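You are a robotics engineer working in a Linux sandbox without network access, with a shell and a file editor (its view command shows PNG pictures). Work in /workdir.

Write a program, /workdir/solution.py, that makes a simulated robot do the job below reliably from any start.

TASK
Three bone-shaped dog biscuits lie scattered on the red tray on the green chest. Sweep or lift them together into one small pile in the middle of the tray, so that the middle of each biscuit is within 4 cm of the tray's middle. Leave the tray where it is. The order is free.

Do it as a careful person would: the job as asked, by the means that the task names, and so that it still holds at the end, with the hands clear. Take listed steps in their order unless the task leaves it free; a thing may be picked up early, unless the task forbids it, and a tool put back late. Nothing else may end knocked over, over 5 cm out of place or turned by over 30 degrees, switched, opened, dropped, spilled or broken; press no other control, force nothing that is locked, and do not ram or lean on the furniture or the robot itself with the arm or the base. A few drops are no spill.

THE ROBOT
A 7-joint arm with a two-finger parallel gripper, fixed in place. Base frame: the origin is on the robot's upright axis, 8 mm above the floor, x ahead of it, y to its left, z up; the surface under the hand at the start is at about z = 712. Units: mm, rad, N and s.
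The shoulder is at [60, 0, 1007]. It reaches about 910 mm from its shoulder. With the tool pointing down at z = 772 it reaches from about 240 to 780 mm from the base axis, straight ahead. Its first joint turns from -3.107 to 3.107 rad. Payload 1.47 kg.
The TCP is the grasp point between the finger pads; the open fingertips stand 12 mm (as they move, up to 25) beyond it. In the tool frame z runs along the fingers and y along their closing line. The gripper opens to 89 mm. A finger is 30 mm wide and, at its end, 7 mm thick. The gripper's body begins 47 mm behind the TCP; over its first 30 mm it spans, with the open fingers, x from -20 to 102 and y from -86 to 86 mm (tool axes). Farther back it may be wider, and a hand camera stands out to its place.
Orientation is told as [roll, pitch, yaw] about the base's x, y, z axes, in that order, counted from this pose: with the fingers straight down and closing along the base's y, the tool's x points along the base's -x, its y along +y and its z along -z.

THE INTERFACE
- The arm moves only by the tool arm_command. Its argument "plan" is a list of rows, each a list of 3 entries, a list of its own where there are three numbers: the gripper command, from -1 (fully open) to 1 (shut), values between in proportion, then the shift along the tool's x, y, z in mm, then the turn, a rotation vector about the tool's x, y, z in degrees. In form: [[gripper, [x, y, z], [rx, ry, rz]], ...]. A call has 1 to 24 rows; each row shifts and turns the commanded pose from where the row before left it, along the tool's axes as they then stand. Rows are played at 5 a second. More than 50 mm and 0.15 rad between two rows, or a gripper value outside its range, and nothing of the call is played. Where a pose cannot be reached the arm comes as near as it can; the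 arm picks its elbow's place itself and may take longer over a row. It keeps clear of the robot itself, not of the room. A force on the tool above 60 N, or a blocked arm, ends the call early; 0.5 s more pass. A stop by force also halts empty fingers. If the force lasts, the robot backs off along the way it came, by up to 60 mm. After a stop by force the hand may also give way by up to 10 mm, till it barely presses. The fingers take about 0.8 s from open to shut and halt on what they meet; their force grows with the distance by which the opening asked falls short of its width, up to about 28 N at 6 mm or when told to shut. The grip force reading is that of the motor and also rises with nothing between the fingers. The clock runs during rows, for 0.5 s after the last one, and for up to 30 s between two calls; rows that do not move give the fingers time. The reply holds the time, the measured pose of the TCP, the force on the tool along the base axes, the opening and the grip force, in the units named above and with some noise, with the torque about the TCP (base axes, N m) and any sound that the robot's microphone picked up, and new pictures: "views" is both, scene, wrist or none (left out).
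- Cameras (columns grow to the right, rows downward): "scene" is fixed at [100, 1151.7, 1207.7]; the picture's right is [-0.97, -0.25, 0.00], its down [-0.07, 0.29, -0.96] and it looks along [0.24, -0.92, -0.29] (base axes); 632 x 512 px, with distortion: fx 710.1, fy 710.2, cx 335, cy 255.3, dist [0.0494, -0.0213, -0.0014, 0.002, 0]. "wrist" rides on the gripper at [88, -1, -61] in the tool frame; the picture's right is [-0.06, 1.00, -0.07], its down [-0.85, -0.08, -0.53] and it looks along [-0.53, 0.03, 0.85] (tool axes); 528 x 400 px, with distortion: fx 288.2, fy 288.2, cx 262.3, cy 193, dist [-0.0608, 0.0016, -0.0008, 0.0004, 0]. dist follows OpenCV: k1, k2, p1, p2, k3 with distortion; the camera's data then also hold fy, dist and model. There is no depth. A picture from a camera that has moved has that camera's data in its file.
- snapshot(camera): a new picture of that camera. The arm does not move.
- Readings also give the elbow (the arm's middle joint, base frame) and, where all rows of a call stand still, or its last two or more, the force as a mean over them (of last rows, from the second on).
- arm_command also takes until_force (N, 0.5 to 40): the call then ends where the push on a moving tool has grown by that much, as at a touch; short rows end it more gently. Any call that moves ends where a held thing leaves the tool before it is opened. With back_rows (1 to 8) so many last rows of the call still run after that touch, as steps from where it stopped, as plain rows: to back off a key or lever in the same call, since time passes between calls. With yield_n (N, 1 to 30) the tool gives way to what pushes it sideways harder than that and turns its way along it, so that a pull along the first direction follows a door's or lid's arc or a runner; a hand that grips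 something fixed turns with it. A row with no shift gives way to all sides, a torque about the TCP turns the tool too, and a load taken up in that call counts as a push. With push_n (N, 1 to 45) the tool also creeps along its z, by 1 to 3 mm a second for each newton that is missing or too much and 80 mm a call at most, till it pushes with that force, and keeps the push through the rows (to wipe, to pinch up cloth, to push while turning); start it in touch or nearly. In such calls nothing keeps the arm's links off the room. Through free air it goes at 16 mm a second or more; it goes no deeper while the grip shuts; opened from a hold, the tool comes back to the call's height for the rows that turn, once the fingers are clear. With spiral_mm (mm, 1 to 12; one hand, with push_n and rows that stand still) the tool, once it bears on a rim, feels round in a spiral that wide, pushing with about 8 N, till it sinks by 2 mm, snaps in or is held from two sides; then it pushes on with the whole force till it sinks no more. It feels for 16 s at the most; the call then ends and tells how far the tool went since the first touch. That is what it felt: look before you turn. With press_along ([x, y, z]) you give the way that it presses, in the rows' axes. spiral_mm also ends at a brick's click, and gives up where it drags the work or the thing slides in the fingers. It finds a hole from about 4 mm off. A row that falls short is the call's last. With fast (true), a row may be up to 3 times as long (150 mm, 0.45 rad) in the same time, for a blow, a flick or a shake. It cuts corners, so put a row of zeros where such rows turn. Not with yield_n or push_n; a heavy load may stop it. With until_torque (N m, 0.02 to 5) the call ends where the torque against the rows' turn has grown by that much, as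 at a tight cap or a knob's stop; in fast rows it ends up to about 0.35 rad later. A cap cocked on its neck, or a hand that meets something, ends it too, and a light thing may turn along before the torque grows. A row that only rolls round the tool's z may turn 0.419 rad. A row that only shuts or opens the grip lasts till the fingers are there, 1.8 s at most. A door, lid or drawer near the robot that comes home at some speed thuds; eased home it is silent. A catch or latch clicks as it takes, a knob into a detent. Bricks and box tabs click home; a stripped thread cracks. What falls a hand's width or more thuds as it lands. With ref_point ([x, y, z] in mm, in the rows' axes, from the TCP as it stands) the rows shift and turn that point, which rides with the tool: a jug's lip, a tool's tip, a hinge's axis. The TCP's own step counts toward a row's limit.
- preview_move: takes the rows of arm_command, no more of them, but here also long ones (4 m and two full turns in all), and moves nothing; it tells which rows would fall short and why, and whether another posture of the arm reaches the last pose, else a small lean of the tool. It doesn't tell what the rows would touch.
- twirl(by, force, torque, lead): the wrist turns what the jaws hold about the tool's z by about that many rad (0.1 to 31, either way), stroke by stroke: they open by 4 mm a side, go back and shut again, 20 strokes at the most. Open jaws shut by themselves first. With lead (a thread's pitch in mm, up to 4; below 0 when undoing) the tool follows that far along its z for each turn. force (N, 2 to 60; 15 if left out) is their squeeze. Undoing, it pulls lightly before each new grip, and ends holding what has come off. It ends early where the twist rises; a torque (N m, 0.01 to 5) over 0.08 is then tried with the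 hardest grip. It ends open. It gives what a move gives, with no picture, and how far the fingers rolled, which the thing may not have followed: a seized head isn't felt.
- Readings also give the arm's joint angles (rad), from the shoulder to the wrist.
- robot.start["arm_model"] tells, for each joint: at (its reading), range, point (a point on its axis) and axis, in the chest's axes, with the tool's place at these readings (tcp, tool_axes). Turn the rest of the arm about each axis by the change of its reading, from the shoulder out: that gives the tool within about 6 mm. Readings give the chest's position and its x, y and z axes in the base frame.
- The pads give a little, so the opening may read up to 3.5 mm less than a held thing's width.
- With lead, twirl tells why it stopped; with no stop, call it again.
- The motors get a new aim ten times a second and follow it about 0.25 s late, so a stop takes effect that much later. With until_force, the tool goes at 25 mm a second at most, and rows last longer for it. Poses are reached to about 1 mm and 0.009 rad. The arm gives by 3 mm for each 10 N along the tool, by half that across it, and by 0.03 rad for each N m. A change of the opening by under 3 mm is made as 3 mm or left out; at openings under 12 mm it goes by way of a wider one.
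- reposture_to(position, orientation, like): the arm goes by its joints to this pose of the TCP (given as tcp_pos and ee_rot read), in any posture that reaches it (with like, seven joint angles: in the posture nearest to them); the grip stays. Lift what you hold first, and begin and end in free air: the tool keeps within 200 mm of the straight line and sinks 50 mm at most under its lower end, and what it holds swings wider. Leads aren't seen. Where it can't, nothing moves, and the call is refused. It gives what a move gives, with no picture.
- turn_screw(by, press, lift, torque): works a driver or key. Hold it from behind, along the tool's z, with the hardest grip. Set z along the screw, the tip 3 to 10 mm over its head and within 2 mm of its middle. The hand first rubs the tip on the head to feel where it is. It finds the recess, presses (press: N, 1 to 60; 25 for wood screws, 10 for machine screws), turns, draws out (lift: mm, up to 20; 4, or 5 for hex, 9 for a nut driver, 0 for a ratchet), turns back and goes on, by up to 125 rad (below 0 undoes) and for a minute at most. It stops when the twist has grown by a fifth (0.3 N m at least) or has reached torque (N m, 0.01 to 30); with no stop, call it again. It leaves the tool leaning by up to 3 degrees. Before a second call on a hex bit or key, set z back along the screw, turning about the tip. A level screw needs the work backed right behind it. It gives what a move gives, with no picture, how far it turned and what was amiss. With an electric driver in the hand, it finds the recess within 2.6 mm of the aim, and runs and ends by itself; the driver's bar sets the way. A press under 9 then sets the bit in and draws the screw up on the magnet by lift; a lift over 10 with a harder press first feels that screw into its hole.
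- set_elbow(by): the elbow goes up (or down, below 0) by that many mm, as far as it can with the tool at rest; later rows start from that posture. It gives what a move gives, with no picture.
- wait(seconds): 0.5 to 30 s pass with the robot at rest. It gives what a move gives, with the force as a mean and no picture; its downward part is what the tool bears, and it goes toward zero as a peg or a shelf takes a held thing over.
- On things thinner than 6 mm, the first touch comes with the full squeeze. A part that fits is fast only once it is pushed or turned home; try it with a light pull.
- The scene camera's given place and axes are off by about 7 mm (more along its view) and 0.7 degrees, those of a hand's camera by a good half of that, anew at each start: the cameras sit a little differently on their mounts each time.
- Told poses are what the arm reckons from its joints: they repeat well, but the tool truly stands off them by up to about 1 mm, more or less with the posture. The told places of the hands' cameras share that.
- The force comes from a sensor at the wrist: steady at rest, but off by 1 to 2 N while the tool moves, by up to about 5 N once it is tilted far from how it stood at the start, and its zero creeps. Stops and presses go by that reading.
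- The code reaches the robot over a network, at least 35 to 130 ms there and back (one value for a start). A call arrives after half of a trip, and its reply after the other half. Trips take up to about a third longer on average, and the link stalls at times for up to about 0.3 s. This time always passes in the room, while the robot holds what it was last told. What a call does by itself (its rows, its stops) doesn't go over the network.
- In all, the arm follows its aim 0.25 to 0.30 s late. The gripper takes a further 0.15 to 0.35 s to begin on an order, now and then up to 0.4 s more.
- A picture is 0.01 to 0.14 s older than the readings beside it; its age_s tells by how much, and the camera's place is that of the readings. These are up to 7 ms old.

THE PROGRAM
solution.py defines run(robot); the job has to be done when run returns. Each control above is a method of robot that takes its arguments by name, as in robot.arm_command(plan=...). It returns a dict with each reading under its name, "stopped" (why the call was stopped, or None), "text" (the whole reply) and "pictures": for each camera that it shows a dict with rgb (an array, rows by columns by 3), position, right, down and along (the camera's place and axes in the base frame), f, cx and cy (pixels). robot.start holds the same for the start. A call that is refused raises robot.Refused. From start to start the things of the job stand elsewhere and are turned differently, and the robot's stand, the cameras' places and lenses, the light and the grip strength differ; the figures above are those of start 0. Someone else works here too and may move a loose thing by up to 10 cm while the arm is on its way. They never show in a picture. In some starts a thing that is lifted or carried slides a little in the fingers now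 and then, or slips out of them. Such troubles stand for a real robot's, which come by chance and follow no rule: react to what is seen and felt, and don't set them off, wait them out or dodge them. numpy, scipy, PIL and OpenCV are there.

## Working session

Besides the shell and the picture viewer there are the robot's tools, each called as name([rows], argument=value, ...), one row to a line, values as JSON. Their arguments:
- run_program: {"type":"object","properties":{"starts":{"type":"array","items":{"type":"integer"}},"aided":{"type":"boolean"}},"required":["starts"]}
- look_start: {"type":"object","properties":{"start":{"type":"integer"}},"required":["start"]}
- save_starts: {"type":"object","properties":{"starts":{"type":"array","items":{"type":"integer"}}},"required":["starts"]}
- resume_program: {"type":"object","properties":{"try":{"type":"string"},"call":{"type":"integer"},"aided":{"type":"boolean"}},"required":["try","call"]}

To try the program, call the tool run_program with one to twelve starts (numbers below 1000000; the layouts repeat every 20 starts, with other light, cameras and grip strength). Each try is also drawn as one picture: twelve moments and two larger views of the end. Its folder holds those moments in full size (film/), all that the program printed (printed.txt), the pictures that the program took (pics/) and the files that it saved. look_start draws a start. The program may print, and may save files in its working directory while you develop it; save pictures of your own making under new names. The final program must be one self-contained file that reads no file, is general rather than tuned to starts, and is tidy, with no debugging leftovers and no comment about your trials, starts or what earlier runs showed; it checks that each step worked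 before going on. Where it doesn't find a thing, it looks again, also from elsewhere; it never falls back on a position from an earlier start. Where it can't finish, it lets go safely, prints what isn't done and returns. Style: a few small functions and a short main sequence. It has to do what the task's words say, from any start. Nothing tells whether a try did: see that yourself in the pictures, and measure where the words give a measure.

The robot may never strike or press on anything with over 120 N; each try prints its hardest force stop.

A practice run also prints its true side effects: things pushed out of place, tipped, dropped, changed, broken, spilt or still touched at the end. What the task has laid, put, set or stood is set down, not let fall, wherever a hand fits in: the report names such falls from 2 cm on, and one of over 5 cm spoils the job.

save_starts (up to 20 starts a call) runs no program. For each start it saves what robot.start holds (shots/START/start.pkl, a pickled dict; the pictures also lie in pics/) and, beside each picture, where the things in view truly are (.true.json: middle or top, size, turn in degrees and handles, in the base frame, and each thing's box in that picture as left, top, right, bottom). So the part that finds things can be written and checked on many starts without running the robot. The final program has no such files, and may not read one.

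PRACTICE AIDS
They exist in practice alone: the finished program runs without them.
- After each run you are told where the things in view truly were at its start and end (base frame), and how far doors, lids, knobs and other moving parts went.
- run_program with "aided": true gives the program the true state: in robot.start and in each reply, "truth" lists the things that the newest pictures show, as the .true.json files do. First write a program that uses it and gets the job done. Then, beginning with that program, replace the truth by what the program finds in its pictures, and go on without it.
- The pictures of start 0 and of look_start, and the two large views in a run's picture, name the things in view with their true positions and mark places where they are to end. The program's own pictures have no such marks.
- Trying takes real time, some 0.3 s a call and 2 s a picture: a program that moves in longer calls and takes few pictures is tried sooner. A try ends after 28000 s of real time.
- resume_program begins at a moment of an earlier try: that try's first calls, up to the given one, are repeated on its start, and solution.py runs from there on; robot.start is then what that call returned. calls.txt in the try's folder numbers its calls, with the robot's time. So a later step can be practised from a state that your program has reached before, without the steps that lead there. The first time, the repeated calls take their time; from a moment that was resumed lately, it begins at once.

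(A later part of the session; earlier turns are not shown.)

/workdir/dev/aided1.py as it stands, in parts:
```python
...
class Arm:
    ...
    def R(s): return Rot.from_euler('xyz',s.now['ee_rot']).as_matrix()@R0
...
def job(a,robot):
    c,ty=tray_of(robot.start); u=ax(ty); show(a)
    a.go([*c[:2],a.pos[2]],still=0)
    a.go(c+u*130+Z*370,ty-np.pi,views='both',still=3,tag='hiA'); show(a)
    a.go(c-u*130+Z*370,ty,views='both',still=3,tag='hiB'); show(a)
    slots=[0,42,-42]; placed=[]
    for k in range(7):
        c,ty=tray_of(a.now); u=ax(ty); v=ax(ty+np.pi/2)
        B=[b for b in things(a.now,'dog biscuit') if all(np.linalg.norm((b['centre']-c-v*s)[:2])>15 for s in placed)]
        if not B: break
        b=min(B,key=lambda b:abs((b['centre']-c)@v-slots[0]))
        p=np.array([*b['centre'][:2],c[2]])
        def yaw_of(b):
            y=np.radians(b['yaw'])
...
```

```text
truly, parts that move: shoe polisher brush turns from 0 (shut) to 360 (open) degrees: 0 at the start, 0 to 0 on the way, 0 at the end; shoe chest top drawer slides from 0 (shut) to 320 (open) mm: 0 at the start, 0 to 0 on the way, 0 at the end
0.3, 0.0] None [-1.632, -0.586, 1.864, 2.466, 0.923, 0.721, 1.262]
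sw0 t 85.8 aim [448.5  63.3 742.5] pos [448.6, 63.4, 742.4] [0.003, -0.004, 1.375] w 4.8 0.0 F [0.2, 0.2, 0.2] None [-1.752, -0.632, 2.004, 2.443, 1.026, 0.686, 1.199]
sw1 t 88.2 aim [479.9  57.2 742.5] pos [480.4, 57.4, 742.3] [0.0, 0.003, 1.384] w 4.8 0.0 F [-0.1, 0.2, 0.5] None [-1.854, -0.7, 2.044, 2.335, 1.019, 0.733, 1.183]
   TRUTH [([509.0, 52.0, 721.0], 79.0, 0), ([535.0, 47.0, 721.0], 79.0, 0), ([568.0, 40.0, 721.0], 79.0, 0), ([527.0, 48.0, 735.0], 79.0, 0)] []
None t 89.0 aim [474.   58.3 745. ] pos [474.0, 58.0, 745.4] [0.004, -0.003, 1.375] w 4.8 0.1 F [-0.1, -0.1, 0.5] None [-1.831, -0.681, 2.025, 2.358, 1.016, 0.735, 1.19]
None t 90.0 aim [474.   58.3 770. ] pos [473.9, 59.3, 769.9] [-0.009, -0.002, 1.375] w 4.8 0.2 F [-0.2, 0.2, 0.1] None [-1.749, -0.625, 1.93, 2.379, 0.932, 0.747, 1.248]
None t 91.8 aim [605.5  32.7 770. ] pos [605.7, 32.8, 769.0] [0.005, 0.007, 1.384] w 4.8 0.1 F [-0.1, 0.0, 0.3] None [-2.203, -0.895, 2.11, 1.852, 0.93, 0.981, 1.241]
sw0 t 93.7 aim [605.5  32.7 742.5] pos [605.7, 32.4, 743.0] [0.004, -0.005, 1.377] w 4.8 0.1 F [-0.3, -0.1, 0.5] None [-2.244, -0.92, 2.173, 1.852, 0.967, 0.932, 1.225]
sw1 t 96.1 aim [574.1  38.8 742.5] pos [574.4, 39.1, 741.8] [-0.002, 0.0, 1.377] w 4.8 0.0 F [-0.1, 0.1, 0.2] None [-2.147, -0.867, 2.145, 1.984, 0.984, 0.876, 1.206]
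   TRUTH [([494.0, 54.0, 721.0], 80.0, 0), ([520.0, 49.0, 721.0], 80.0, 0), ([545.0, 44.0, 721.0], 80.0, 0), ([527.0, 48.0, 735.0], 79.0, 0)] []
None t 96.9 aim [580.   37.7 745. ] pos [579.3, 37.7, 745.2] [0.0, 0.002, 1.377] w 4.8 0.0 F [0.0, -0.1, 0.3] None [-2.157, -0.873, 2.14, 1.965, 0.977, 0.89, 1.211]
None t 97.9 aim [580.   37.7 770. ] pos [580.3, 37.6, 770.1] [-0.002, 0.002, 1.384] w 4.8 0.0 F [-0.3, 0.2, 0.1] None [-2.124, -0.836, 2.087, 1.969, 0.934, 0.93, 1.227]
end150 t 99.7 aim [527.  48. 865.] pos [527.0, 47.8, 865.1] [-0.002, -0.005, 1.381] w 88.8 0.1 F [0.0, 0.3, 0.0] None [-1.756, -0.593, 1.742, 2.152, 0.716, 1.007, 1.347]
   TRUTH [([494.0, 54.0, 721.0], 80.0, 0), ([520.0, 49.0, 721.0], 80.0, 0), ([545.0, 44.0, 721.0], 80.0, 0), ([527.0, 48.0, 735.0], 79.0, 0)] []
end t 102.3 aim [ 502.2  -79.6 1085. ] pos [503.0, -79.6, 1085.3] [0.002, 0.004, 1.375] w 88.8 0.0 F [-0.1, 0.0, 0.2] None [-1.66, -0.415, 1.218, 1.791, 0.386, 1.508, 1.269]
   TRUTH [([494.0, 54.0, 721.0], 80.0, 0), ([520.0, 49.0, 721.0], 80.0, 0), ([545.0, 44.0, 721.0], 80.0, 0), ([527.0, 48.0, 735.0], 79.0, 0)] []

start 7: the program ran to its end; ended at 97 s after 50 calls; force stops 0; side effects: none; picture: runs/003_start7/film.png
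truly, at the start (base frame, mm): dog biscuit middle [459.0, 253.0, 736.0], turned 87.0 degrees; red lid top [514.0, 131.0, 730.0], turned 87.0 degrees; dog biscuit middle [558.0, 9.0, 736.0], turned 87.0 degrees; dog biscuit middle [589.0, 238.0, 736.0], turned 87.0 degrees; shoe polisher brush middle [604.0, 350.0, 825.0], turned to -0.0 degrees (shut 0.0, open 360.0); polish brush middle [449.0, 494.0, 741.0], turned 115.0 degrees; red box lid middle [514.0, 131.0, 750.0], turned 87.0 degrees; shoe polisher middle [609.0, 475.0, 800.0], turned -93.0 degrees
truly, at the end (base frame, mm): dog biscuit middle [482.0, 134.0, 736.0], turned 88.0 degrees; red lid top [514.0, 131.0, 730.0], turned 87.0 degrees; dog biscuit middle [507.0, 131.0, 736.0], turned 88.0 degrees; dog biscuit middle [533.0, 130.0, 736.0], turned 88.0 degrees; red box lid middle [514.0, 131.0, 750.0], turned 87.0 degrees
truly, parts that move: shoe polisher brush turns from 0 (shut) to 360 (open) degrees: -0 at the start, -0 to -0 on the way, -0 at the end; shoe polisher power switch turns from -7 (shut) to 7 (open) degrees: -7 at the start, -7 to -7 on the way, -7 at the end; shoe chest top drawer slides from 0 (shut) to 320 (open) mm: 0 at the start, 0 to 0 on the way, 0 at the end
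0.2] None [0.461, 0.117, -0.108, 2.508, 0.03, 0.52, 1.951]
sw0 t 80.2 aim [434.1 135.2 757.5] pos [434.3, 134.6, 758.1] [0.004, 0.0, 1.519] w 3.2 0.0 F [0.0, -0.1, 0.2] None [0.452, 0.199, -0.101, 2.512, 0.052, 0.435, 1.929]
sw1 t 82.7 aim [466.1 133.5 757.5] pos [465.6, 133.8, 756.5] [-0.002, -0.003, 1.52] w 3.2 0.0 F [-0.3, -0.1, 0.2] None [0.428, 0.271, -0.103, 2.412, 0.066, 0.457, 1.89]
   TRUTH [([494.0, 133.0, 736.0], 87.0, 0), ([519.0, 131.0, 736.0], 87.0, 0), ([556.0, 128.0, 736.0], 87.0, 0), ([514.0, 131.0, 750.0], 87.0, 0)] []
None t 83.5 aim [460.1 133.8 760. ] pos [459.5, 134.3, 759.9] [-0.004, -0.003, 1.52] w 3.2 0.0 F [0.1, 0.0, 0.0] None [0.435, 0.248, -0.105, 2.433, 0.061, 0.459, 1.901]
None t 84.6 aim [460.1 133.8 785. ] pos [460.7, 133.3, 786.3] [0.005, 0.0, 1.511] w 3.2 0.0 F [0.0, 0.1, 0.1] None [0.44, 0.18, -0.117, 2.419, 0.044, 0.55, 1.92]
None t 86.4 aim [593.9 126.8 785. ] pos [594.0, 127.6, 784.7] [-0.003, 0.005, 1.519] w 3.2 0.1 F [0.0, 0.0, -0.2] None [0.387, 0.513, -0.162, 1.913, 0.112, 0.721, 1.784]
sw0 t 88.4 aim [593.9 126.8 757.5] pos [593.2, 126.5, 757.2] [0.0, -0.003, 1.519] w 3.2 0.0 F [-0.1, 0.2, 0.2] None [0.372, 0.567, -0.148, 1.918, 0.134, 0.665, 1.765]
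sw1 t 90.8 aim [561.9 128.5 757.5] pos [561.9, 129.3, 757.4] [0.0, -0.003, 1.52] w 3.2 0.1 F [0.0, -0.1, 0.1] None [0.401, 0.492, -0.152, 2.047, 0.129, 0.611, 1.782]
   TRUTH [([482.0, 134.0, 736.0], 88.0, 0), ([507.0, 131.0, 736.0], 88.0, 0), ([533.0, 130.0, 736.0], 88.0, 0), ([514.0, 131.0, 750.0], 87.0, 0)] []
None t 91.8 aim [567.9 128.2 760. ] pos [568.2, 127.9, 759.8] [-0.002, 0.004, 1.518] w 3.2 0.0 F [-0.4, 0.2, 0.0] None [0.401, 0.501, -0.157, 2.025, 0.122, 0.625, 1.787]
None t 92.8 aim [567.9 128.2 785. ] pos [568.6, 128.0, 785.7] [0.0, -0.002, 1.518] w 3.2 0.2 F [-0.1, 0.2, 0.1] None [0.403, 0.447, -0.164, 2.019, 0.115, 0.684, 1.787]
end150 t 94.7 aim [514. 131. 880.] pos [513.7, 131.4, 879.8] [0.003, 0.0, 1.518] w 89.0 0.0 F [0.0, -0.2, 0.1] None [0.464, 0.122, -0.187, 2.162, 0.031, 0.864, 1.881]
   TRUTH [([482.0, 134.0, 736.0], 88.0, 0), ([507.0, 131.0, 736.0], 88.0, 0), ([533.0, 130.0, 736.0], 88.0, 0), ([514.0, 131.0, 750.0], 87.0, 0)] []
end t 97.3 aim [ 507.2    1.2 1100. ] pos [507.5, 1.6, 1100.6] [0.003, 0.0, 1.518] w 89.0 0.1 F [-0.2, -0.2, 0.0] None [0.319, -0.101, -0.297, 1.765, -0.03, 1.478, 1.651]
   TRUTH [([482.0, 134.0, 736.0], 88.0, 0), ([507.0, 131.0, 736.0], 88.0, 0), ([533.0, 130.0, 736.0], 88.0, 0), ([514.0, 131.0, 750.0], 87.0, 0)] []

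start 8: the program ran to its end; ended at 98 s after 50 calls; force stops 0; side effects: none; picture: runs/003_start8/film.png
truly, at the start (base frame, mm): dog biscuit middle [385.0, 242.0, 733.0], turned 101.0 degrees; red lid top [466.0, 135.0, 727.0], turned 101.0 degrees; dog biscuit middle [537.0, 26.0, 733.0], turned 101.0 degrees; dog biscuit middle [514.0, 256.0, 733.0], turned 101.0 degrees; polish brush middle [295.0, 558.0, 738.0], turned 146.0 degrees; shoe polisher brush middle [504.0, 479.0, 822.0], turned to 0.0 degrees (shut 0.0, open 360.0); shoe polisher power switch middle [470.0, 601.0, 878.0], turned to -7.0 degrees (shut -7.0, open 7.0); polish tin lid middle [336.0, 669.0, 739.0], turned 91.0 degrees; brown polish tin middle [336.0, 669.0, 732.0], turned 91.0 degrees; shoe polisher middle [490.0, 604.0, 797.0], turned -84.0 degrees; red box lid middle [466.0, 135.0, 747.0], turned 101.0 degrees
truly, at the end (base frame, mm): dog biscuit middle [435.0, 128.0, 733.0], turned 102.0 degrees; red lid top [466.0, 135.0, 727.0], turned 101.0 degrees; dog biscuit middle [459.0, 134.0, 733.0], turned 102.0 degrees; dog biscuit middle [484.0, 139.0, 733.0], turned 102.0 degrees; red box lid middle [466.0, 135.0, 747.0], turned 101.0 degrees
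truly, parts that move: shoe polisher brush turns from 0 (shut) to 360 (open) degrees: 0 at the start, 0 to 0 on the way, 0 at the end; shoe polisher power switch turns from -7 (shut) to 7 (open) degrees: -7 at the start, -7 to -7 on the way, -7 at the end
 0.466, 1.735]
sw0 t 80.7 aim [387.5 119.7 754.5] pos [388.1, 120.0, 754.7] [-0.005, 0.002, 1.765] w 3.2 0.0 F [-0.2, -0.1, -0.1] None [0.552, 0.093, -0.19, 2.69, 0.04, 0.358, 1.7]
sw1 t 83.2 aim [420.4 126.1 754.5] pos [420.5, 126.3, 755.1] [0.005, -0.005, 1.765] w 3.2 0.0 F [-0.2, -0.2, 0.0] None [0.527, 0.173, -0.178, 2.567, 0.094, 0.408, 1.641]
   TRUTH [([448.0, 131.0, 733.0], 100.0, 0), ([473.0, 137.0, 733.0], 100.0, 0), ([507.0, 143.0, 733.0], 101.0, 0), ([466.0, 135.0, 747.0], 101.0, 0)] []
None t 84.0 aim [414.5 125.  757. ] pos [414.4, 125.4, 756.1] [-0.005, 0.001, 1.758] w 3.2 0.0 F [-0.1, 0.0, -0.1] None [0.539, 0.152, -0.187, 2.597, 0.068, 0.391, 1.676]
None t 85.1 aim [414.5 125.  782. ] pos [414.5, 124.0, 782.3] [0.002, 0.002, 1.765] w 3.2 0.1 F [-0.3, -0.2, 0.0] None [0.543, 0.068, -0.202, 2.588, 0.024, 0.489, 1.695]
None t 86.9 aim [544.5 150.3 782. ] pos [544.4, 150.1, 782.1] [-0.002, -0.007, 1.757] w 3.2 0.0 F [-0.2, -0.3, -0.1] None [0.515, 0.412, -0.22, 2.093, 0.157, 0.648, 1.569]
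sw0 t 88.9 aim [544.5 150.3 754.5] pos [544.5, 150.0, 754.2] [-0.002, 0.002, 1.767] w 3.2 0.2 F [-0.2, -0.2, 0.0] None [0.508, 0.476, -0.208, 2.094, 0.169, 0.585, 1.555]
sw1 t 91.3 aim [511.6 143.9 754.5] pos [511.8, 144.3, 754.7] [0.005, 0.002, 1.766] w 3.2 0.0 F [-0.1, -0.1, 0.0] None [0.531, 0.398, -0.215, 2.222, 0.159, 0.543, 1.569]
   TRUTH [([435.0, 128.0, 733.0], 102.0, 0), ([459.0, 134.0, 733.0], 102.0, 0), ([484.0, 139.0, 733.0], 102.0, 0), ([466.0, 135.0, 747.0], 101.0, 0)] []
None t 92.3 aim [517.5 145.  757. ] pos [517.7, 144.9, 757.0] [-0.004, 0.001, 1.757] w 3.2 0.1 F [-0.1, -0.3, -0.2] None [0.531, 0.403, -0.216, 2.206, 0.161, 0.545, 1.576]
None t 93.4 aim [517.5 145.  782. ] pos [517.5, 145.1, 782.3] [0.0, 0.002, 1.768] w 3.2 0.0 F [-0.1, -0.1, -0.2] None [0.541, 0.342, -0.232, 2.203, 0.133, 0.609, 1.587]
end150 t 95.2 aim [466. 135. 877.] pos [466.4, 134.8, 877.1] [0.004, -0.007, 1.761] w 88.8 0.1 F [0.0, -0.1, -0.2] None [0.578, -0.012, -0.26, 2.33, 0.005, 0.824, 1.695]
   TRUTH [([435.0, 128.0, 733.0], 102.0, 0), ([459.0, 134.0, 733.0], 102.0, 0), ([484.0, 139.0, 733.0], 102.0, 0), ([466.0, 135.0, 747.0], 101.0, 0)] []
end t 97.9 aim [ 490.8    7.4 1097. ] pos [490.4, 7.7, 1097.3] [-0.004, 0.0, 1.759] w 88.8 0.0 F [-0.1, -0.2, -0.1] None [0.428, -0.175, -0.367, 1.843, -0.063, 1.459, 1.454]
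   TRUTH [([435.0, 128.0, 733.0], 102.0, 0), ([459.0, 134.0, 733.0], 102.0, 0), ([484.0, 139.0, 733.0], 102.0, 0), ([466.0, 135.0, 747.0], 101.0, 0)] []

start 9: the program ran to its end; ended at 96 s after 50 calls; force stops 0; side effects: none; picture: runs/003_start9/film.png
truly, at the start (base frame, mm): dog biscuit middle [429.0, 219.0, 728.0], turned 87.0 degrees; red lid top [482.0, 96.0, 722.0], turned 87.0 degrees; dog biscuit middle [525.0, -27.0, 728.0], turned 87.0 degrees; dog biscuit middle [559.0, 202.0, 728.0], turned 87.0 degrees; shoe polisher brush middle [604.0, 344.0, 817.0], turned to -0.0 degrees (shut 0.0, open 360.0); shoe polisher middle [612.0, 469.0, 792.0], turned -93.0 degrees; polish brush middle [426.0, 542.0, 733.0], turned 129.0 degrees; red box lid middle [482.0, 96.0, 742.0], turned 87.0 degrees; polish tin lid middle [462.0, 633.0, 733.0], turned 89.0 degrees; brown polish tin middle [462.0, 633.0, 727.0], turned 89.0 degrees
truly, at the end (base frame, mm): dog biscuit middle [450.0, 97.0, 728.0], turned 87.0 degrees; red lid top [482.0, 96.0, 722.0], turned 87.0 degrees; dog biscuit middle [476.0, 95.0, 728.0], turned 87.0 degrees; dog biscuit middle [503.0, 95.0, 728.0], turned 87.0 degrees; red box lid middle [482.0, 96.0, 742.0], turned 87.0 degrees
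truly, parts that move: shoe polisher brush turns from 0 (shut) to 360 (open) degrees: -0 at the start, -0 to -0 on the way, 0 at the end; shoe polisher power switch turns from -7 (shut) to 7 (open) degrees: -7 at the start, -7 to -7 on the way, -7 at the end; shoe chest top drawer slides from 0 (shut) to 320 (open) mm: 0 at the start, 0 to 0 on the way, 0 at the end
 1.518] w 3.6 0.1 F [0.1, 0.1, 0.6] None [0.234, 0.037, 0.049, 2.655, -0.005, 0.454, 1.911]
sw0 t 79.7 aim [402.1 100.2 749.5] pos [402.4, 100.1, 749.2] [-0.007, 0.002, 1.519] w 3.6 0.1 F [0.0, 0.2, 0.1] None [0.239, 0.127, 0.042, 2.665, -0.03, 0.344, 1.932]
sw1 t 82.2 aim [432.6  98.6 749.5] pos [432.4, 98.3, 749.5] [-0.002, -0.005, 1.517] w 3.6 0.0 F [0.0, 0.3, 0.0] None [0.218, 0.194, 0.037, 2.562, -0.009, 0.382, 1.887]
   TRUTH [([462.0, 97.0, 728.0], 86.0, 0), ([489.0, 94.0, 728.0], 86.0, 0), ([524.0, 94.0, 728.0], 87.0, 0), ([482.0, 96.0, 742.0], 87.0, 0)] []
None t 83.0 aim [426.6  98.9 752. ] pos [427.0, 98.6, 752.2] [0.003, 0.002, 1.517] w 3.6 0.0 F [0.4, 0.2, -0.2] None [0.225, 0.175, 0.035, 2.576, -0.017, 0.394, 1.899]
None t 84.0 aim [426.6  98.9 777. ] pos [426.4, 99.3, 777.1] [0.005, 0.002, 1.517] w 3.6 0.0 F [-0.4, 0.1, 0.2] None [0.225, 0.094, 0.038, 2.574, -0.009, 0.478, 1.895]
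None t 85.8 aim [561.9  91.8 777. ] pos [562.1, 92.0, 777.2] [0.0, -0.004, 1.517] w 3.6 0.1 F [0.1, 0.4, -0.2] None [0.175, 0.422, 0.005, 2.08, 0.003, 0.639, 1.801]
sw0 t 87.8 aim [561.9  91.8 749.5] pos [561.3, 91.9, 749.7] [-0.005, 0.002, 1.525] w 3.6 0.0 F [0.1, 0.3, 0.7] None [0.183, 0.482, 0.0, 2.089, -0.005, 0.567, 1.803]
sw1 t 90.0 aim [531.4  93.4 749.5] pos [531.8, 93.4, 749.8] [0.006, 0.002, 1.517] w 3.6 0.0 F [0.2, 0.4, 0.3] None [0.195, 0.417, 0.0, 2.194, 0.0, 0.536, 1.82]
   TRUTH [([450.0, 97.0, 728.0], 87.0, 0), ([476.0, 95.0, 728.0], 87.0, 0), ([503.0, 95.0, 728.0], 87.0, 0), ([482.0, 96.0, 742.0], 87.0, 0)] []
None t 90.8 aim [537.4  93.1 752. ] pos [537.6, 92.7, 751.8] [0.0, -0.005, 1.517] w 3.6 0.1 F [0.2, 0.3, 0.2] None [0.188, 0.422, 0.002, 2.18, 0.007, 0.538, 1.81]
None t 91.9 aim [537.4  93.1 777. ] pos [536.8, 93.7, 776.7] [-0.007, 0.002, 1.517] w 3.6 0.0 F [-0.1, 0.4, 0.1] None [0.201, 0.36, -0.005, 2.187, -0.002, 0.59, 1.822]
end150 t 93.7 aim [482.  96. 872.] pos [482.5, 95.6, 872.2] [0.005, 0.0, 1.52] w 88.5 0.0 F [0.0, 0.3, -0.1] None [0.22, 0.016, 0.002, 2.316, 0.002, 0.817, 1.841]
   TRUTH [([450.0, 97.0, 728.0], 87.0, 0), ([476.0, 95.0, 728.0], 87.0, 0), ([503.0, 95.0, 728.0], 87.0, 0), ([482.0, 96.0, 742.0], 87.0, 0)] []
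end t 96.3 aim [ 475.2  -33.8 1092. ] pos [475.4, -33.1, 1092.9] [0.002, -0.002, 1.52] w 88.5 0.1 F [0.2, 0.1, 0.2] None [0.082, -0.208, -0.143, 1.899, -0.028, 1.45, 1.569]
   TRUTH [([450.0, 97.0, 728.0], 87.0, 0), ([476.0, 95.0, 728.0], 87.0, 0), ([503.0, 95.0, 728.0], 87.0, 0), ([482.0, 96.0, 742.0], 87.0, 0)] []

start 10: the program ran to its end; ended at 98 s after 50 calls; force stops 0; side effects: none; picture: runs/003_start10/film.png
truly, at the start (base frame, mm): dog biscuit middle [415.0, 201.0, 729.0], turned 84.0 degrees; red lid top [462.0, 75.0, 723.0], turned 84.0 degrees; dog biscuit middle [499.0, -49.0, 729.0], turned 84.0 degrees; dog biscuit middle [543.0, 177.0, 729.0], turned 84.0 degrees; red box lid middle [462.0, 75.0, 743.0], turned 84.0 degrees; shoe polisher brush middle [608.0, 316.0, 818.0], turned to -0.0 degrees (shut 0.0, open 360.0); shoe polisher middle [621.0, 440.0, 793.0], turned -96.0 degrees
truly, at the end (base frame, mm): dog biscuit middle [428.0, 80.0, 729.0], turned 84.0 degrees; red lid top [462.0, 75.0, 723.0], turned 84.0 degrees; dog biscuit middle [454.0, 75.0, 729.0], turned 84.0 degrees; dog biscuit middle [481.0, 74.0, 729.0], turned 84.0 degrees; red box lid middle [462.0, 75.0, 743.0], turned 84.0 degrees
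truly, parts that move: shoe polisher brush turns from 0 (shut) to 360 (open) degrees: -0 at the start, -0 to -0 on the way, 0 at the end; shoe polisher power switch turns from -7 (shut) to 7 (open) degrees: -7 at the start, -7 to -7 on the way, -7 at the end; shoe chest top drawer slides from 0 (shut) to 320 (open) mm: 0 at the start, 0 to 0 on the way, 0 at the end
 0.1, 0.1] None [-2.142, 0.049, 2.375, 2.738, -0.075, 0.442, 1.981]
sw0 t 80.4 aim [382.4  83.4 750.5] pos [382.4, 84.1, 750.3] [0.002, 0.0, 1.464] w 3.1 0.1 F [0.4, -0.1, 0.5] None [-2.112, -0.096, 2.409, 2.737, 0.195, 0.342, 1.791]
sw1 t 82.9 aim [414.3  80.  750.5] pos [414.3, 79.9, 750.6] [-0.004, 0.005, 1.471] w 3.1 0.1 F [0.2, -0.2, 0.8] None [-2.234, -0.178, 2.508, 2.632, 0.269, 0.377, 1.7]
   TRUTH [([443.0, 78.0, 729.0], 84.0, 0), ([469.0, 73.0, 729.0], 84.0, 0), ([504.0, 72.0, 729.0], 84.0, 0), ([462.0, 75.0, 743.0], 84.0, 0)] []
None t 83.8 aim [408.3  80.6 753. ] pos [408.5, 80.6, 753.1] [0.002, -0.002, 1.465] w 3.1 0.1 F [0.0, -0.4, 0.1] None [-2.222, -0.154, 2.494, 2.649, 0.255, 0.382, 1.717]
None t 84.8 aim [408.3  80.6 778. ] pos [408.0, 80.5, 777.9] [0.002, -0.002, 1.463] w 3.1 0.1 F [0.4, 0.0, 0.2] None [-2.161, -0.042, 2.398, 2.656, 0.068, 0.457, 1.855]
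None t 86.7 aim [541.6  66.6 778. ] pos [542.1, 67.0, 778.6] [-0.002, 0.002, 1.468] w 3.1 0.0 F [0.5, 0.0, 0.5] None [-2.41, -0.435, 2.545, 2.164, 0.4, 0.648, 1.527]
sw0 t 88.7 aim [541.6  66.6 750.5] pos [541.6, 66.5, 750.3] [-0.002, 0.002, 1.468] w 3.1 0.0 F [0.1, -0.5, 0.3] None [-2.435, -0.504, 2.581, 2.162, 0.476, 0.592, 1.475]
sw1 t 91.1 aim [509.7  70.  750.5] pos [509.2, 69.7, 750.5] [0.002, -0.007, 1.466] w 3.1 0.0 F [0.0, -0.3, 0.4] None [-2.402, -0.422, 2.581, 2.286, 0.454, 0.538, 1.499]
   TRUTH [([428.0, 80.0, 729.0], 84.0, 0), ([454.0, 75.0, 729.0], 84.0, 0), ([481.0, 74.0, 729.0], 84.0, 0), ([462.0, 75.0, 743.0], 84.0, 0)] []
None t 92.0 aim [515.7  69.4 753. ] pos [516.1, 69.8, 752.7] [-0.003, 0.002, 1.466] w 3.1 0.1 F [0.3, -0.2, 0.1] None [-2.395, -0.433, 2.571, 2.264, 0.445, 0.548, 1.508]
None t 93.1 aim [515.7  69.4 778. ] pos [515.3, 69.5, 779.0] [0.0, 0.004, 1.466] w 3.1 0.1 F [0.1, 0.3, 0.1] None [-2.337, -0.37, 2.499, 2.265, 0.38, 0.611, 1.555]
end150 t 94.9 aim [462.  75. 873.] pos [462.2, 74.1, 872.3] [0.004, -0.007, 1.466] w 88.3 0.0 F [0.1, 0.1, 0.2] None [-2.096, 0.098, 2.279, 2.407, -0.093, 0.803, 1.927]
   TRUTH [([428.0, 80.0, 729.0], 84.0, 0), ([454.0, 75.0, 729.0], 84.0, 0), ([481.0, 74.0, 729.0], 84.0, 0), ([462.0, 75.0, 743.0], 84.0, 0)] []
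end t 97.6 aim [ 448.4  -54.3 1093. ] pos [447.8, -52.9, 1093.3] [-0.002, 0.003, 1.466] w 88.3 0.0 F [0.2, -0.3, 0.3] None [-2.334, 0.429, 2.402, 1.969, -0.29, 1.501, 1.81]
   TRUTH [([428.0, 80.0, 729.0], 84.0, 0), ([454.0, 75.0, 729.0], 84.0, 0), ([481.0, 74.0, 729.0], 84.0, 0), ([462.0, 75.0, 743.0], 84.0, 0)] []

start 11: the program ran to its end; ended at 102 s after 51 calls; force stops 0; side effects: none; picture: runs/003_start11/film.png
truly, at the start (base frame, mm): dog biscuit middle [559.0, 215.0, 727.0], turned 89.0 degrees; red lid top [617.0, 94.0, 721.0], turned 89.0 degrees; dog biscuit middle [665.0, -27.0, 727.0], turned 89.0 degrees; dog biscuit middle [688.0, 203.0, 727.0], turned 89.0 degrees; red box lid middle [617.0, 94.0, 741.0], turned 89.0 degrees
truly, at the end (base frame, mm): dog biscuit middle [584.0, 94.0, 727.0], turned 89.0 degrees; red lid top [617.0, 94.0, 721.0], turned 89.0 degrees; dog biscuit middle [610.0, 94.0, 727.0], turned 89.0 degrees; dog biscuit middle [636.0, 94.0, 727.0], turned 89.0 degrees; red box lid middle [617.0, 94.0, 741.0], turned 89.0 degrees
truly, parts that move: shoe polisher brush turns from 0 (shut) to 360 (open) degrees: -0 at the start, -0 to -0 on the way, -0 at the end; shoe polisher power switch turns from -7 (shut) to 7 (open) degrees: -7 at the start, -7 to -7 on the way, -7 at the end; shoe chest top drawer slides from 0 (shut) to 320 (open) mm: 0 at the start, 0 to 0 on the way, 0 at the end
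 -0.1, -0.4] None [1.391, 1.143, -1.384, 2.07, 1.265, 1.216, 1.004]
sw0 t 85.2 aim [537.   95.4 748.5] pos [537.3, 95.6, 748.6] [0.0, -0.002, 1.555] w 3.6 0.1 F [-0.3, 0.0, -0.5] None [1.367, 1.166, -1.319, 2.072, 1.314, 1.171, 0.986]
sw1 t 87.6 aim [569.   94.8 748.5] pos [568.8, 95.1, 748.8] [-0.002, -0.002, 1.546] w 3.6 0.1 F [-0.4, 0.1, -0.5] None [1.274, 1.201, -1.306, 1.95, 1.307, 1.203, 1.018]
   TRUTH [([598.0, 94.0, 727.0], 88.0, 0), ([624.0, 93.0, 727.0], 88.0, 0), ([659.0, 94.0, 727.0], 89.0, 0), ([617.0, 94.0, 741.0], 89.0, 0)] []
None t 88.5 aim [563.   94.9 751. ] pos [563.0, 94.4, 750.8] [0.005, 0.004, 1.555] w 3.6 0.0 F [0.0, 0.2, -0.1] None [1.29, 1.196, -1.312, 1.967, 1.297, 1.204, 1.011]
None t 89.5 aim [563.   94.9 776. ] pos [563.0, 94.9, 775.7] [-0.002, -0.002, 1.555] w 3.6 0.1 F [-0.2, 0.2, -0.4] None [1.309, 1.154, -1.356, 1.976, 1.255, 1.225, 1.021]
None t 91.3 aim [697.   92.6 776. ] pos [696.5, 92.9, 776.5] [0.0, -0.002, 1.555] w 3.6 0.1 F [-0.6, 0.1, -0.6] None [0.862, 1.288, -1.258, 1.339, 1.216, 1.346, 1.194]
sw0 t 93.3 aim [697.   92.6 748.5] pos [697.3, 92.7, 748.4] [-0.007, 0.004, 1.555] w 3.6 0.2 F [-0.1, 0.0, -0.3] None [0.855, 1.323, -1.22, 1.34, 1.236, 1.293, 1.19]
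sw1 t 95.7 aim [665.   93.2 748.5] pos [665.5, 93.2, 748.5] [0.005, 0.002, 1.546] w 3.6 0.0 F [0.0, 0.5, -0.4] None [0.962, 1.293, -1.246, 1.504, 1.255, 1.283, 1.145]
   TRUTH [([584.0, 94.0, 727.0], 89.0, 0), ([610.0, 94.0, 727.0], 89.0, 0), ([636.0, 94.0, 727.0], 89.0, 0), ([617.0, 94.0, 741.0], 89.0, 0)] []
None t 96.6 aim [671.   93.1 751. ] pos [670.7, 93.7, 750.9] [-0.002, -0.004, 1.557] w 3.6 0.1 F [-0.4, 0.0, -0.7] None [0.948, 1.29, -1.243, 1.485, 1.255, 1.283, 1.14]
None t 97.6 aim [671.   93.1 776. ] pos [671.0, 92.7, 776.3] [0.005, 0.002, 1.555] w 3.6 0.0 F [-0.3, 0.3, -0.4] None [0.949, 1.253, -1.269, 1.477, 1.21, 1.319, 1.155]
end150 t 99.4 aim [617.  94. 871.] pos [616.7, 94.4, 870.7] [-0.003, 0.005, 1.555] w 88.7 0.1 F [-0.5, 0.7, -0.2] None [1.175, 1.098, -1.466, 1.703, 1.108, 1.412, 1.119]
   TRUTH [([584.0, 94.0, 727.0], 89.0, 0), ([610.0, 94.0, 727.0], 89.0, 0), ([636.0, 94.0, 727.0], 89.0, 0), ([617.0, 94.0, 741.0], 89.0, 0)] []
end t 102.1 aim [ 614.7  -36.  1091. ] pos [614.6, -37.3, 1090.8] [0.0, 0.0, 1.555] w 88.7 0.1 F [-0.1, 0.2, -0.4] None [0.813, 0.822, -1.606, 1.257, 0.853, 1.806, 1.04]
   TRUTH [([584.0, 94.0, 727.0], 89.0, 0), ([610.0, 94.0, 727.0], 89.0, 0), ([636.0, 94.0, 727.0], 89.0, 0), ([617.0, 94.0, 741.0], 89.0, 0)] []
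```

```bash
cd /workdir; cat > dev/dist.py <<'E'
import pickle,sys,glob,numpy as np
for d in sorted(glob.glob(f'runs/{sys.argv[1]}_start*'),key=lambda s:int(s.split('start')[1])):
    L=pickle.load(open(d+'/log.pkl','rb'))
    T0=L[0][1]['truth']
    tr=[t for t in T0 if t['name']=='red lid'][0]; c=np.array(tr['top']); a=np.radians(tr['yaw']); R=np.array([[np.cos(a),np.sin(a),0],[-np.sin(a),np.cos(a),0],[0,0,1]])
    known=[np.array(t['centre']) for t in T0 if t['name']=='dog biscuit']
    out=[]
    for tag,r in L:
        if r['stopped']: out.append((tag,r['t'],r['stopped'][:70]))
        if not r.get('pictures'): continue
        for t in r['truth']:
            if t['name']=='dog biscuit' and not tag.startswith(('sw','end')):
                p=np.array(t['centre'])
                if min(np.linalg.norm(p-k) for k in known)>2.5:
                    known.append(p); out.append((tag,np.round(R@(p-c)).astype(int).tolist(),int(t['yaw']-tr['yaw']),t['tilt']))
            elif 'centre' in t:
                o=[x for x in T0 if x['name']==t['name']]
                if t['name']!='dog biscuit' and o and np.linalg.norm(np.array(o[0]['centre'])-t['centre'])>3: out.append((tag,t['name'],t['centre'])); o[0]['centre']=t['centre']
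    print(d[-8:],*out)
E
python3 dev/dist.py 003
```

```text
3_start0 ('carry', [-2, 0, 22], 0, 0) ('down', 30.1, 'stopped in row 6: the force on the tool changed by as much as was aske') ('rel', [-1, 0, 6], 0, 0) ('carry', [1, 42, 20], 0, 0) ('rel', [-1, 42, 6], 0, 0) ('carry', [0, -41, 21], 0, 1) ('rel', [0, -42, 6], 0, 0) ('hi', [-2, 3, 6], 1, 0)
3_start1 ('carry', [-2, 1, 22], 0, 1) ('rel', [-2, -1, 6], 0, 0) ('carry', [-1, 43, 21], 0, 1) ('rel', [-1, 43, 6], 0, 0) ('carry', [2, -42, 22], 0, 1) ('down', 74.7, 'stopped in row 6: the force on the tool changed by as much as was aske') ('rel', [0, -42, 6], 0, 0)
3_start2 ('carry', [1, -1, 22], 0, 0) ('down', 31.8, 'stopped in row 6: the force on the tool changed by as much as was aske') ('rel', [1, 0, 6], 0, 0) ('carry', [-1, 42, 23], 0, 1) ('down', 53.7, 'stopped in row 6: the force on the tool changed by as much as was aske') ('rel', [1, 41, 6], 0, 0) ('rel', [1, -4, 6], -1, 0) ('carry', [0, -43, 22], 0, 1) ('rel', [1, -43, 6], 0, 0)
3_start3 ('carry', [0, 0, 21], 0, 0) ('rel', [-1, 0, 6], 0, 0) ('carry', [0, 42, 22], 0, 0) ('rel', [1, 42, 6], 0, 0) ('rel', [-1, -3, 6], 0, 0) ('carry', [0, -42, 20], 0, 0) ('down', 74.9, 'stopped in row 5: the force on the tool changed by as much as was aske') ('rel', [0, -42, 6], 0, 0)
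3_start4 ('carry', [0, 0, 21], 0, 0) ('rel', [-1, 0, 6], 0, 0) ('carry', [0, 43, 22], 0, 0) ('rel', [0, 42, 6], 0, 0) ('rel', [-1, -3, 6], -1, 0) ('carry', [1, -42, 21], 0, 0) ('rel', [-1, 3, 6], 0, 0) ('rel', [1, -42, 6], 0, 0)
3_start5 ('carry', [1, 0, 21], 0, 0) ('rel', [1, 0, 6], 0, 0) ('carry', [0, 41, 19], 0, 0) ('down', 56.7, 'stopped in row 6: the force on the tool changed by as much as was aske') ('rel', [0, 42, 6], 0, 0) ('carry', [-1, -42, 23], 0, 1) ('rel', [0, 3, 6], 0, 0) ('rel', [0, -42, 6], 0, 0)
3_start6 ('carry', [1, 0, 22], 0, 0) ('rel', [0, -1, 6], 0, 0) ('carry', [0, 42, 23], 0, 0) ('rel', [1, 42, 6], 0, 0) ('carry', [0, -43, 22], 0, 0) ('rel', [0, 3, 6], 0, 0) ('rel', [0, -42, 6], 0, 0)
3_start7 ('carry', [0, 1, 23], 0, 0) ('rel', [0, 0, 6], 0, 0) ('carry', [1, 42, 22], 0, 0) ('rel', [1, 43, 6], 0, 0) ('carry', [0, -42, 22], 0, 0) ('rel', [0, 3, 6], 0, 0) ('rel', [-1, -42, 6], 0, 0)
3_start8 ('carry', [1, -1, 18], 0, 0) ('down', 29.1, 'stopped in row 5: the force on the tool changed by as much as was aske') ('rel', [0, 0, 6], 0, 0) ('carry', [-1, 42, 23], 0, 0) ('rel', [-1, 42, 6], 0, 0) ('carry', [0, -43, 23], 0, 1) ('rel', [1, 4, 6], 0, 0) ('rel', [0, -42, 6], 0, 0)
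3_start9 ('carry', [0, -2, 22], 0, 0) ('down', 29.0, 'stopped in row 6: the force on the tool changed by as much as was aske') ('rel', [-1, -1, 6], 0, 0) ('carry', [0, 42, 18], 0, 0) ('down', 50.8, 'stopped in row 6: the force on the tool changed by as much as was aske') ('rel', [0, 42, 6], 0, 0) ('carry', [0, -42, 23], 0, 0) ('rel', [-1, 3, 6], 0, 0) ('rel', [0, -42, 6], 0, 0)
_start10 ('carry', [0, 0, 22], 0, 0) ('rel', [0, 0, 6], 0, 0) ('carry', [1, 42, 22], 0, 0) ('rel', [1, 42, 6], 0, 0) ('carry', [1, -42, 23], 0, 0) ('rel', [0, 4, 6], 0, 0) ('rel', [1, -42, 6], 0, 0)
_start11 ('carry', [1, 0, 21], 0, 0) ('rel', [0, 0, 6], 0, 0) ('carry', [1, 42, 21], 0, 0) ('rel', [0, 42, 6], 0, 0) ('carry', [0, -41, 21], 0, 0) ('down', 74.9, 'stopped in row 6: the force on the tool changed by as much as was aske') ('rel', [1, -42, 6], 0, 0)
```

```bash
cd /workdir; python3 - <<'E'
import pickle,cv2,numpy as np
ims=[]
for s in range(12):
    L=pickle.load(open(f'runs/003_start{s}/log.pkl','rb'))
    tag=['hiA','hiB','end'][s%3] if s not in (4,7) else 'hiA'
    r=[r for t,r in L if t==tag][0]
    im=r['pictures']['wrist']['rgb'][:,:,::-1].copy(); cv2.putText(im,f'{s} {tag}',(5,25),0,.8,(0,255,0),2); ims.append(im[:330,40:490])
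cv2.imwrite('dev/z.png',np.vstack([np.hstack(ims[i:i+4]) for i in (0,4,8)]))
E
```

```text
(no output)
```

View /workdir/dev/z.png

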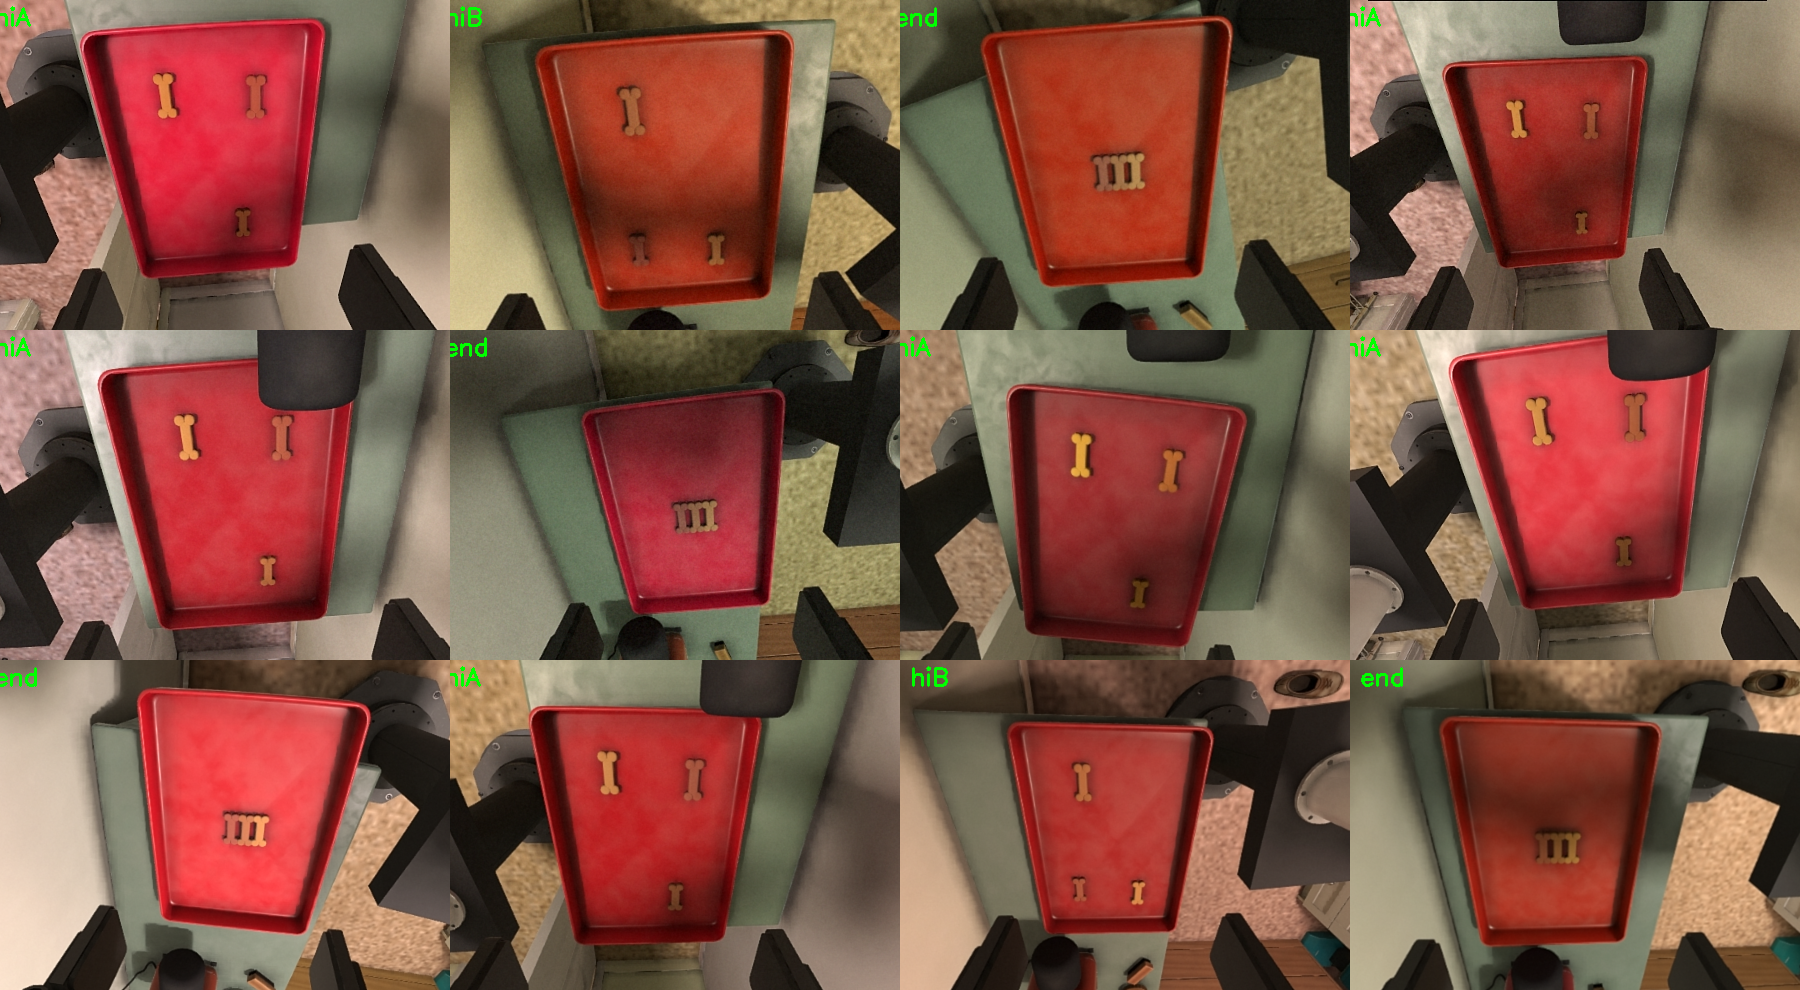

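```bash
cd /workdir; python3 - <<'E'
s=open('dev/aided1.py').read()
s="import builtins\n_f=open('out.txt','w')\ndef print(*a): builtins.print(*a,file=_f,flush=True)\n"+s
s=s.replace("Z*27.5","Z*30.5").replace("slots=[0,42,-42]","slots=[0,47,-47]").replace("sg*80","sg*85").replace("Z*30,ty","Z*32,ty")
open('solution.py','w').write(s)
E
```

```text
(no output)
```

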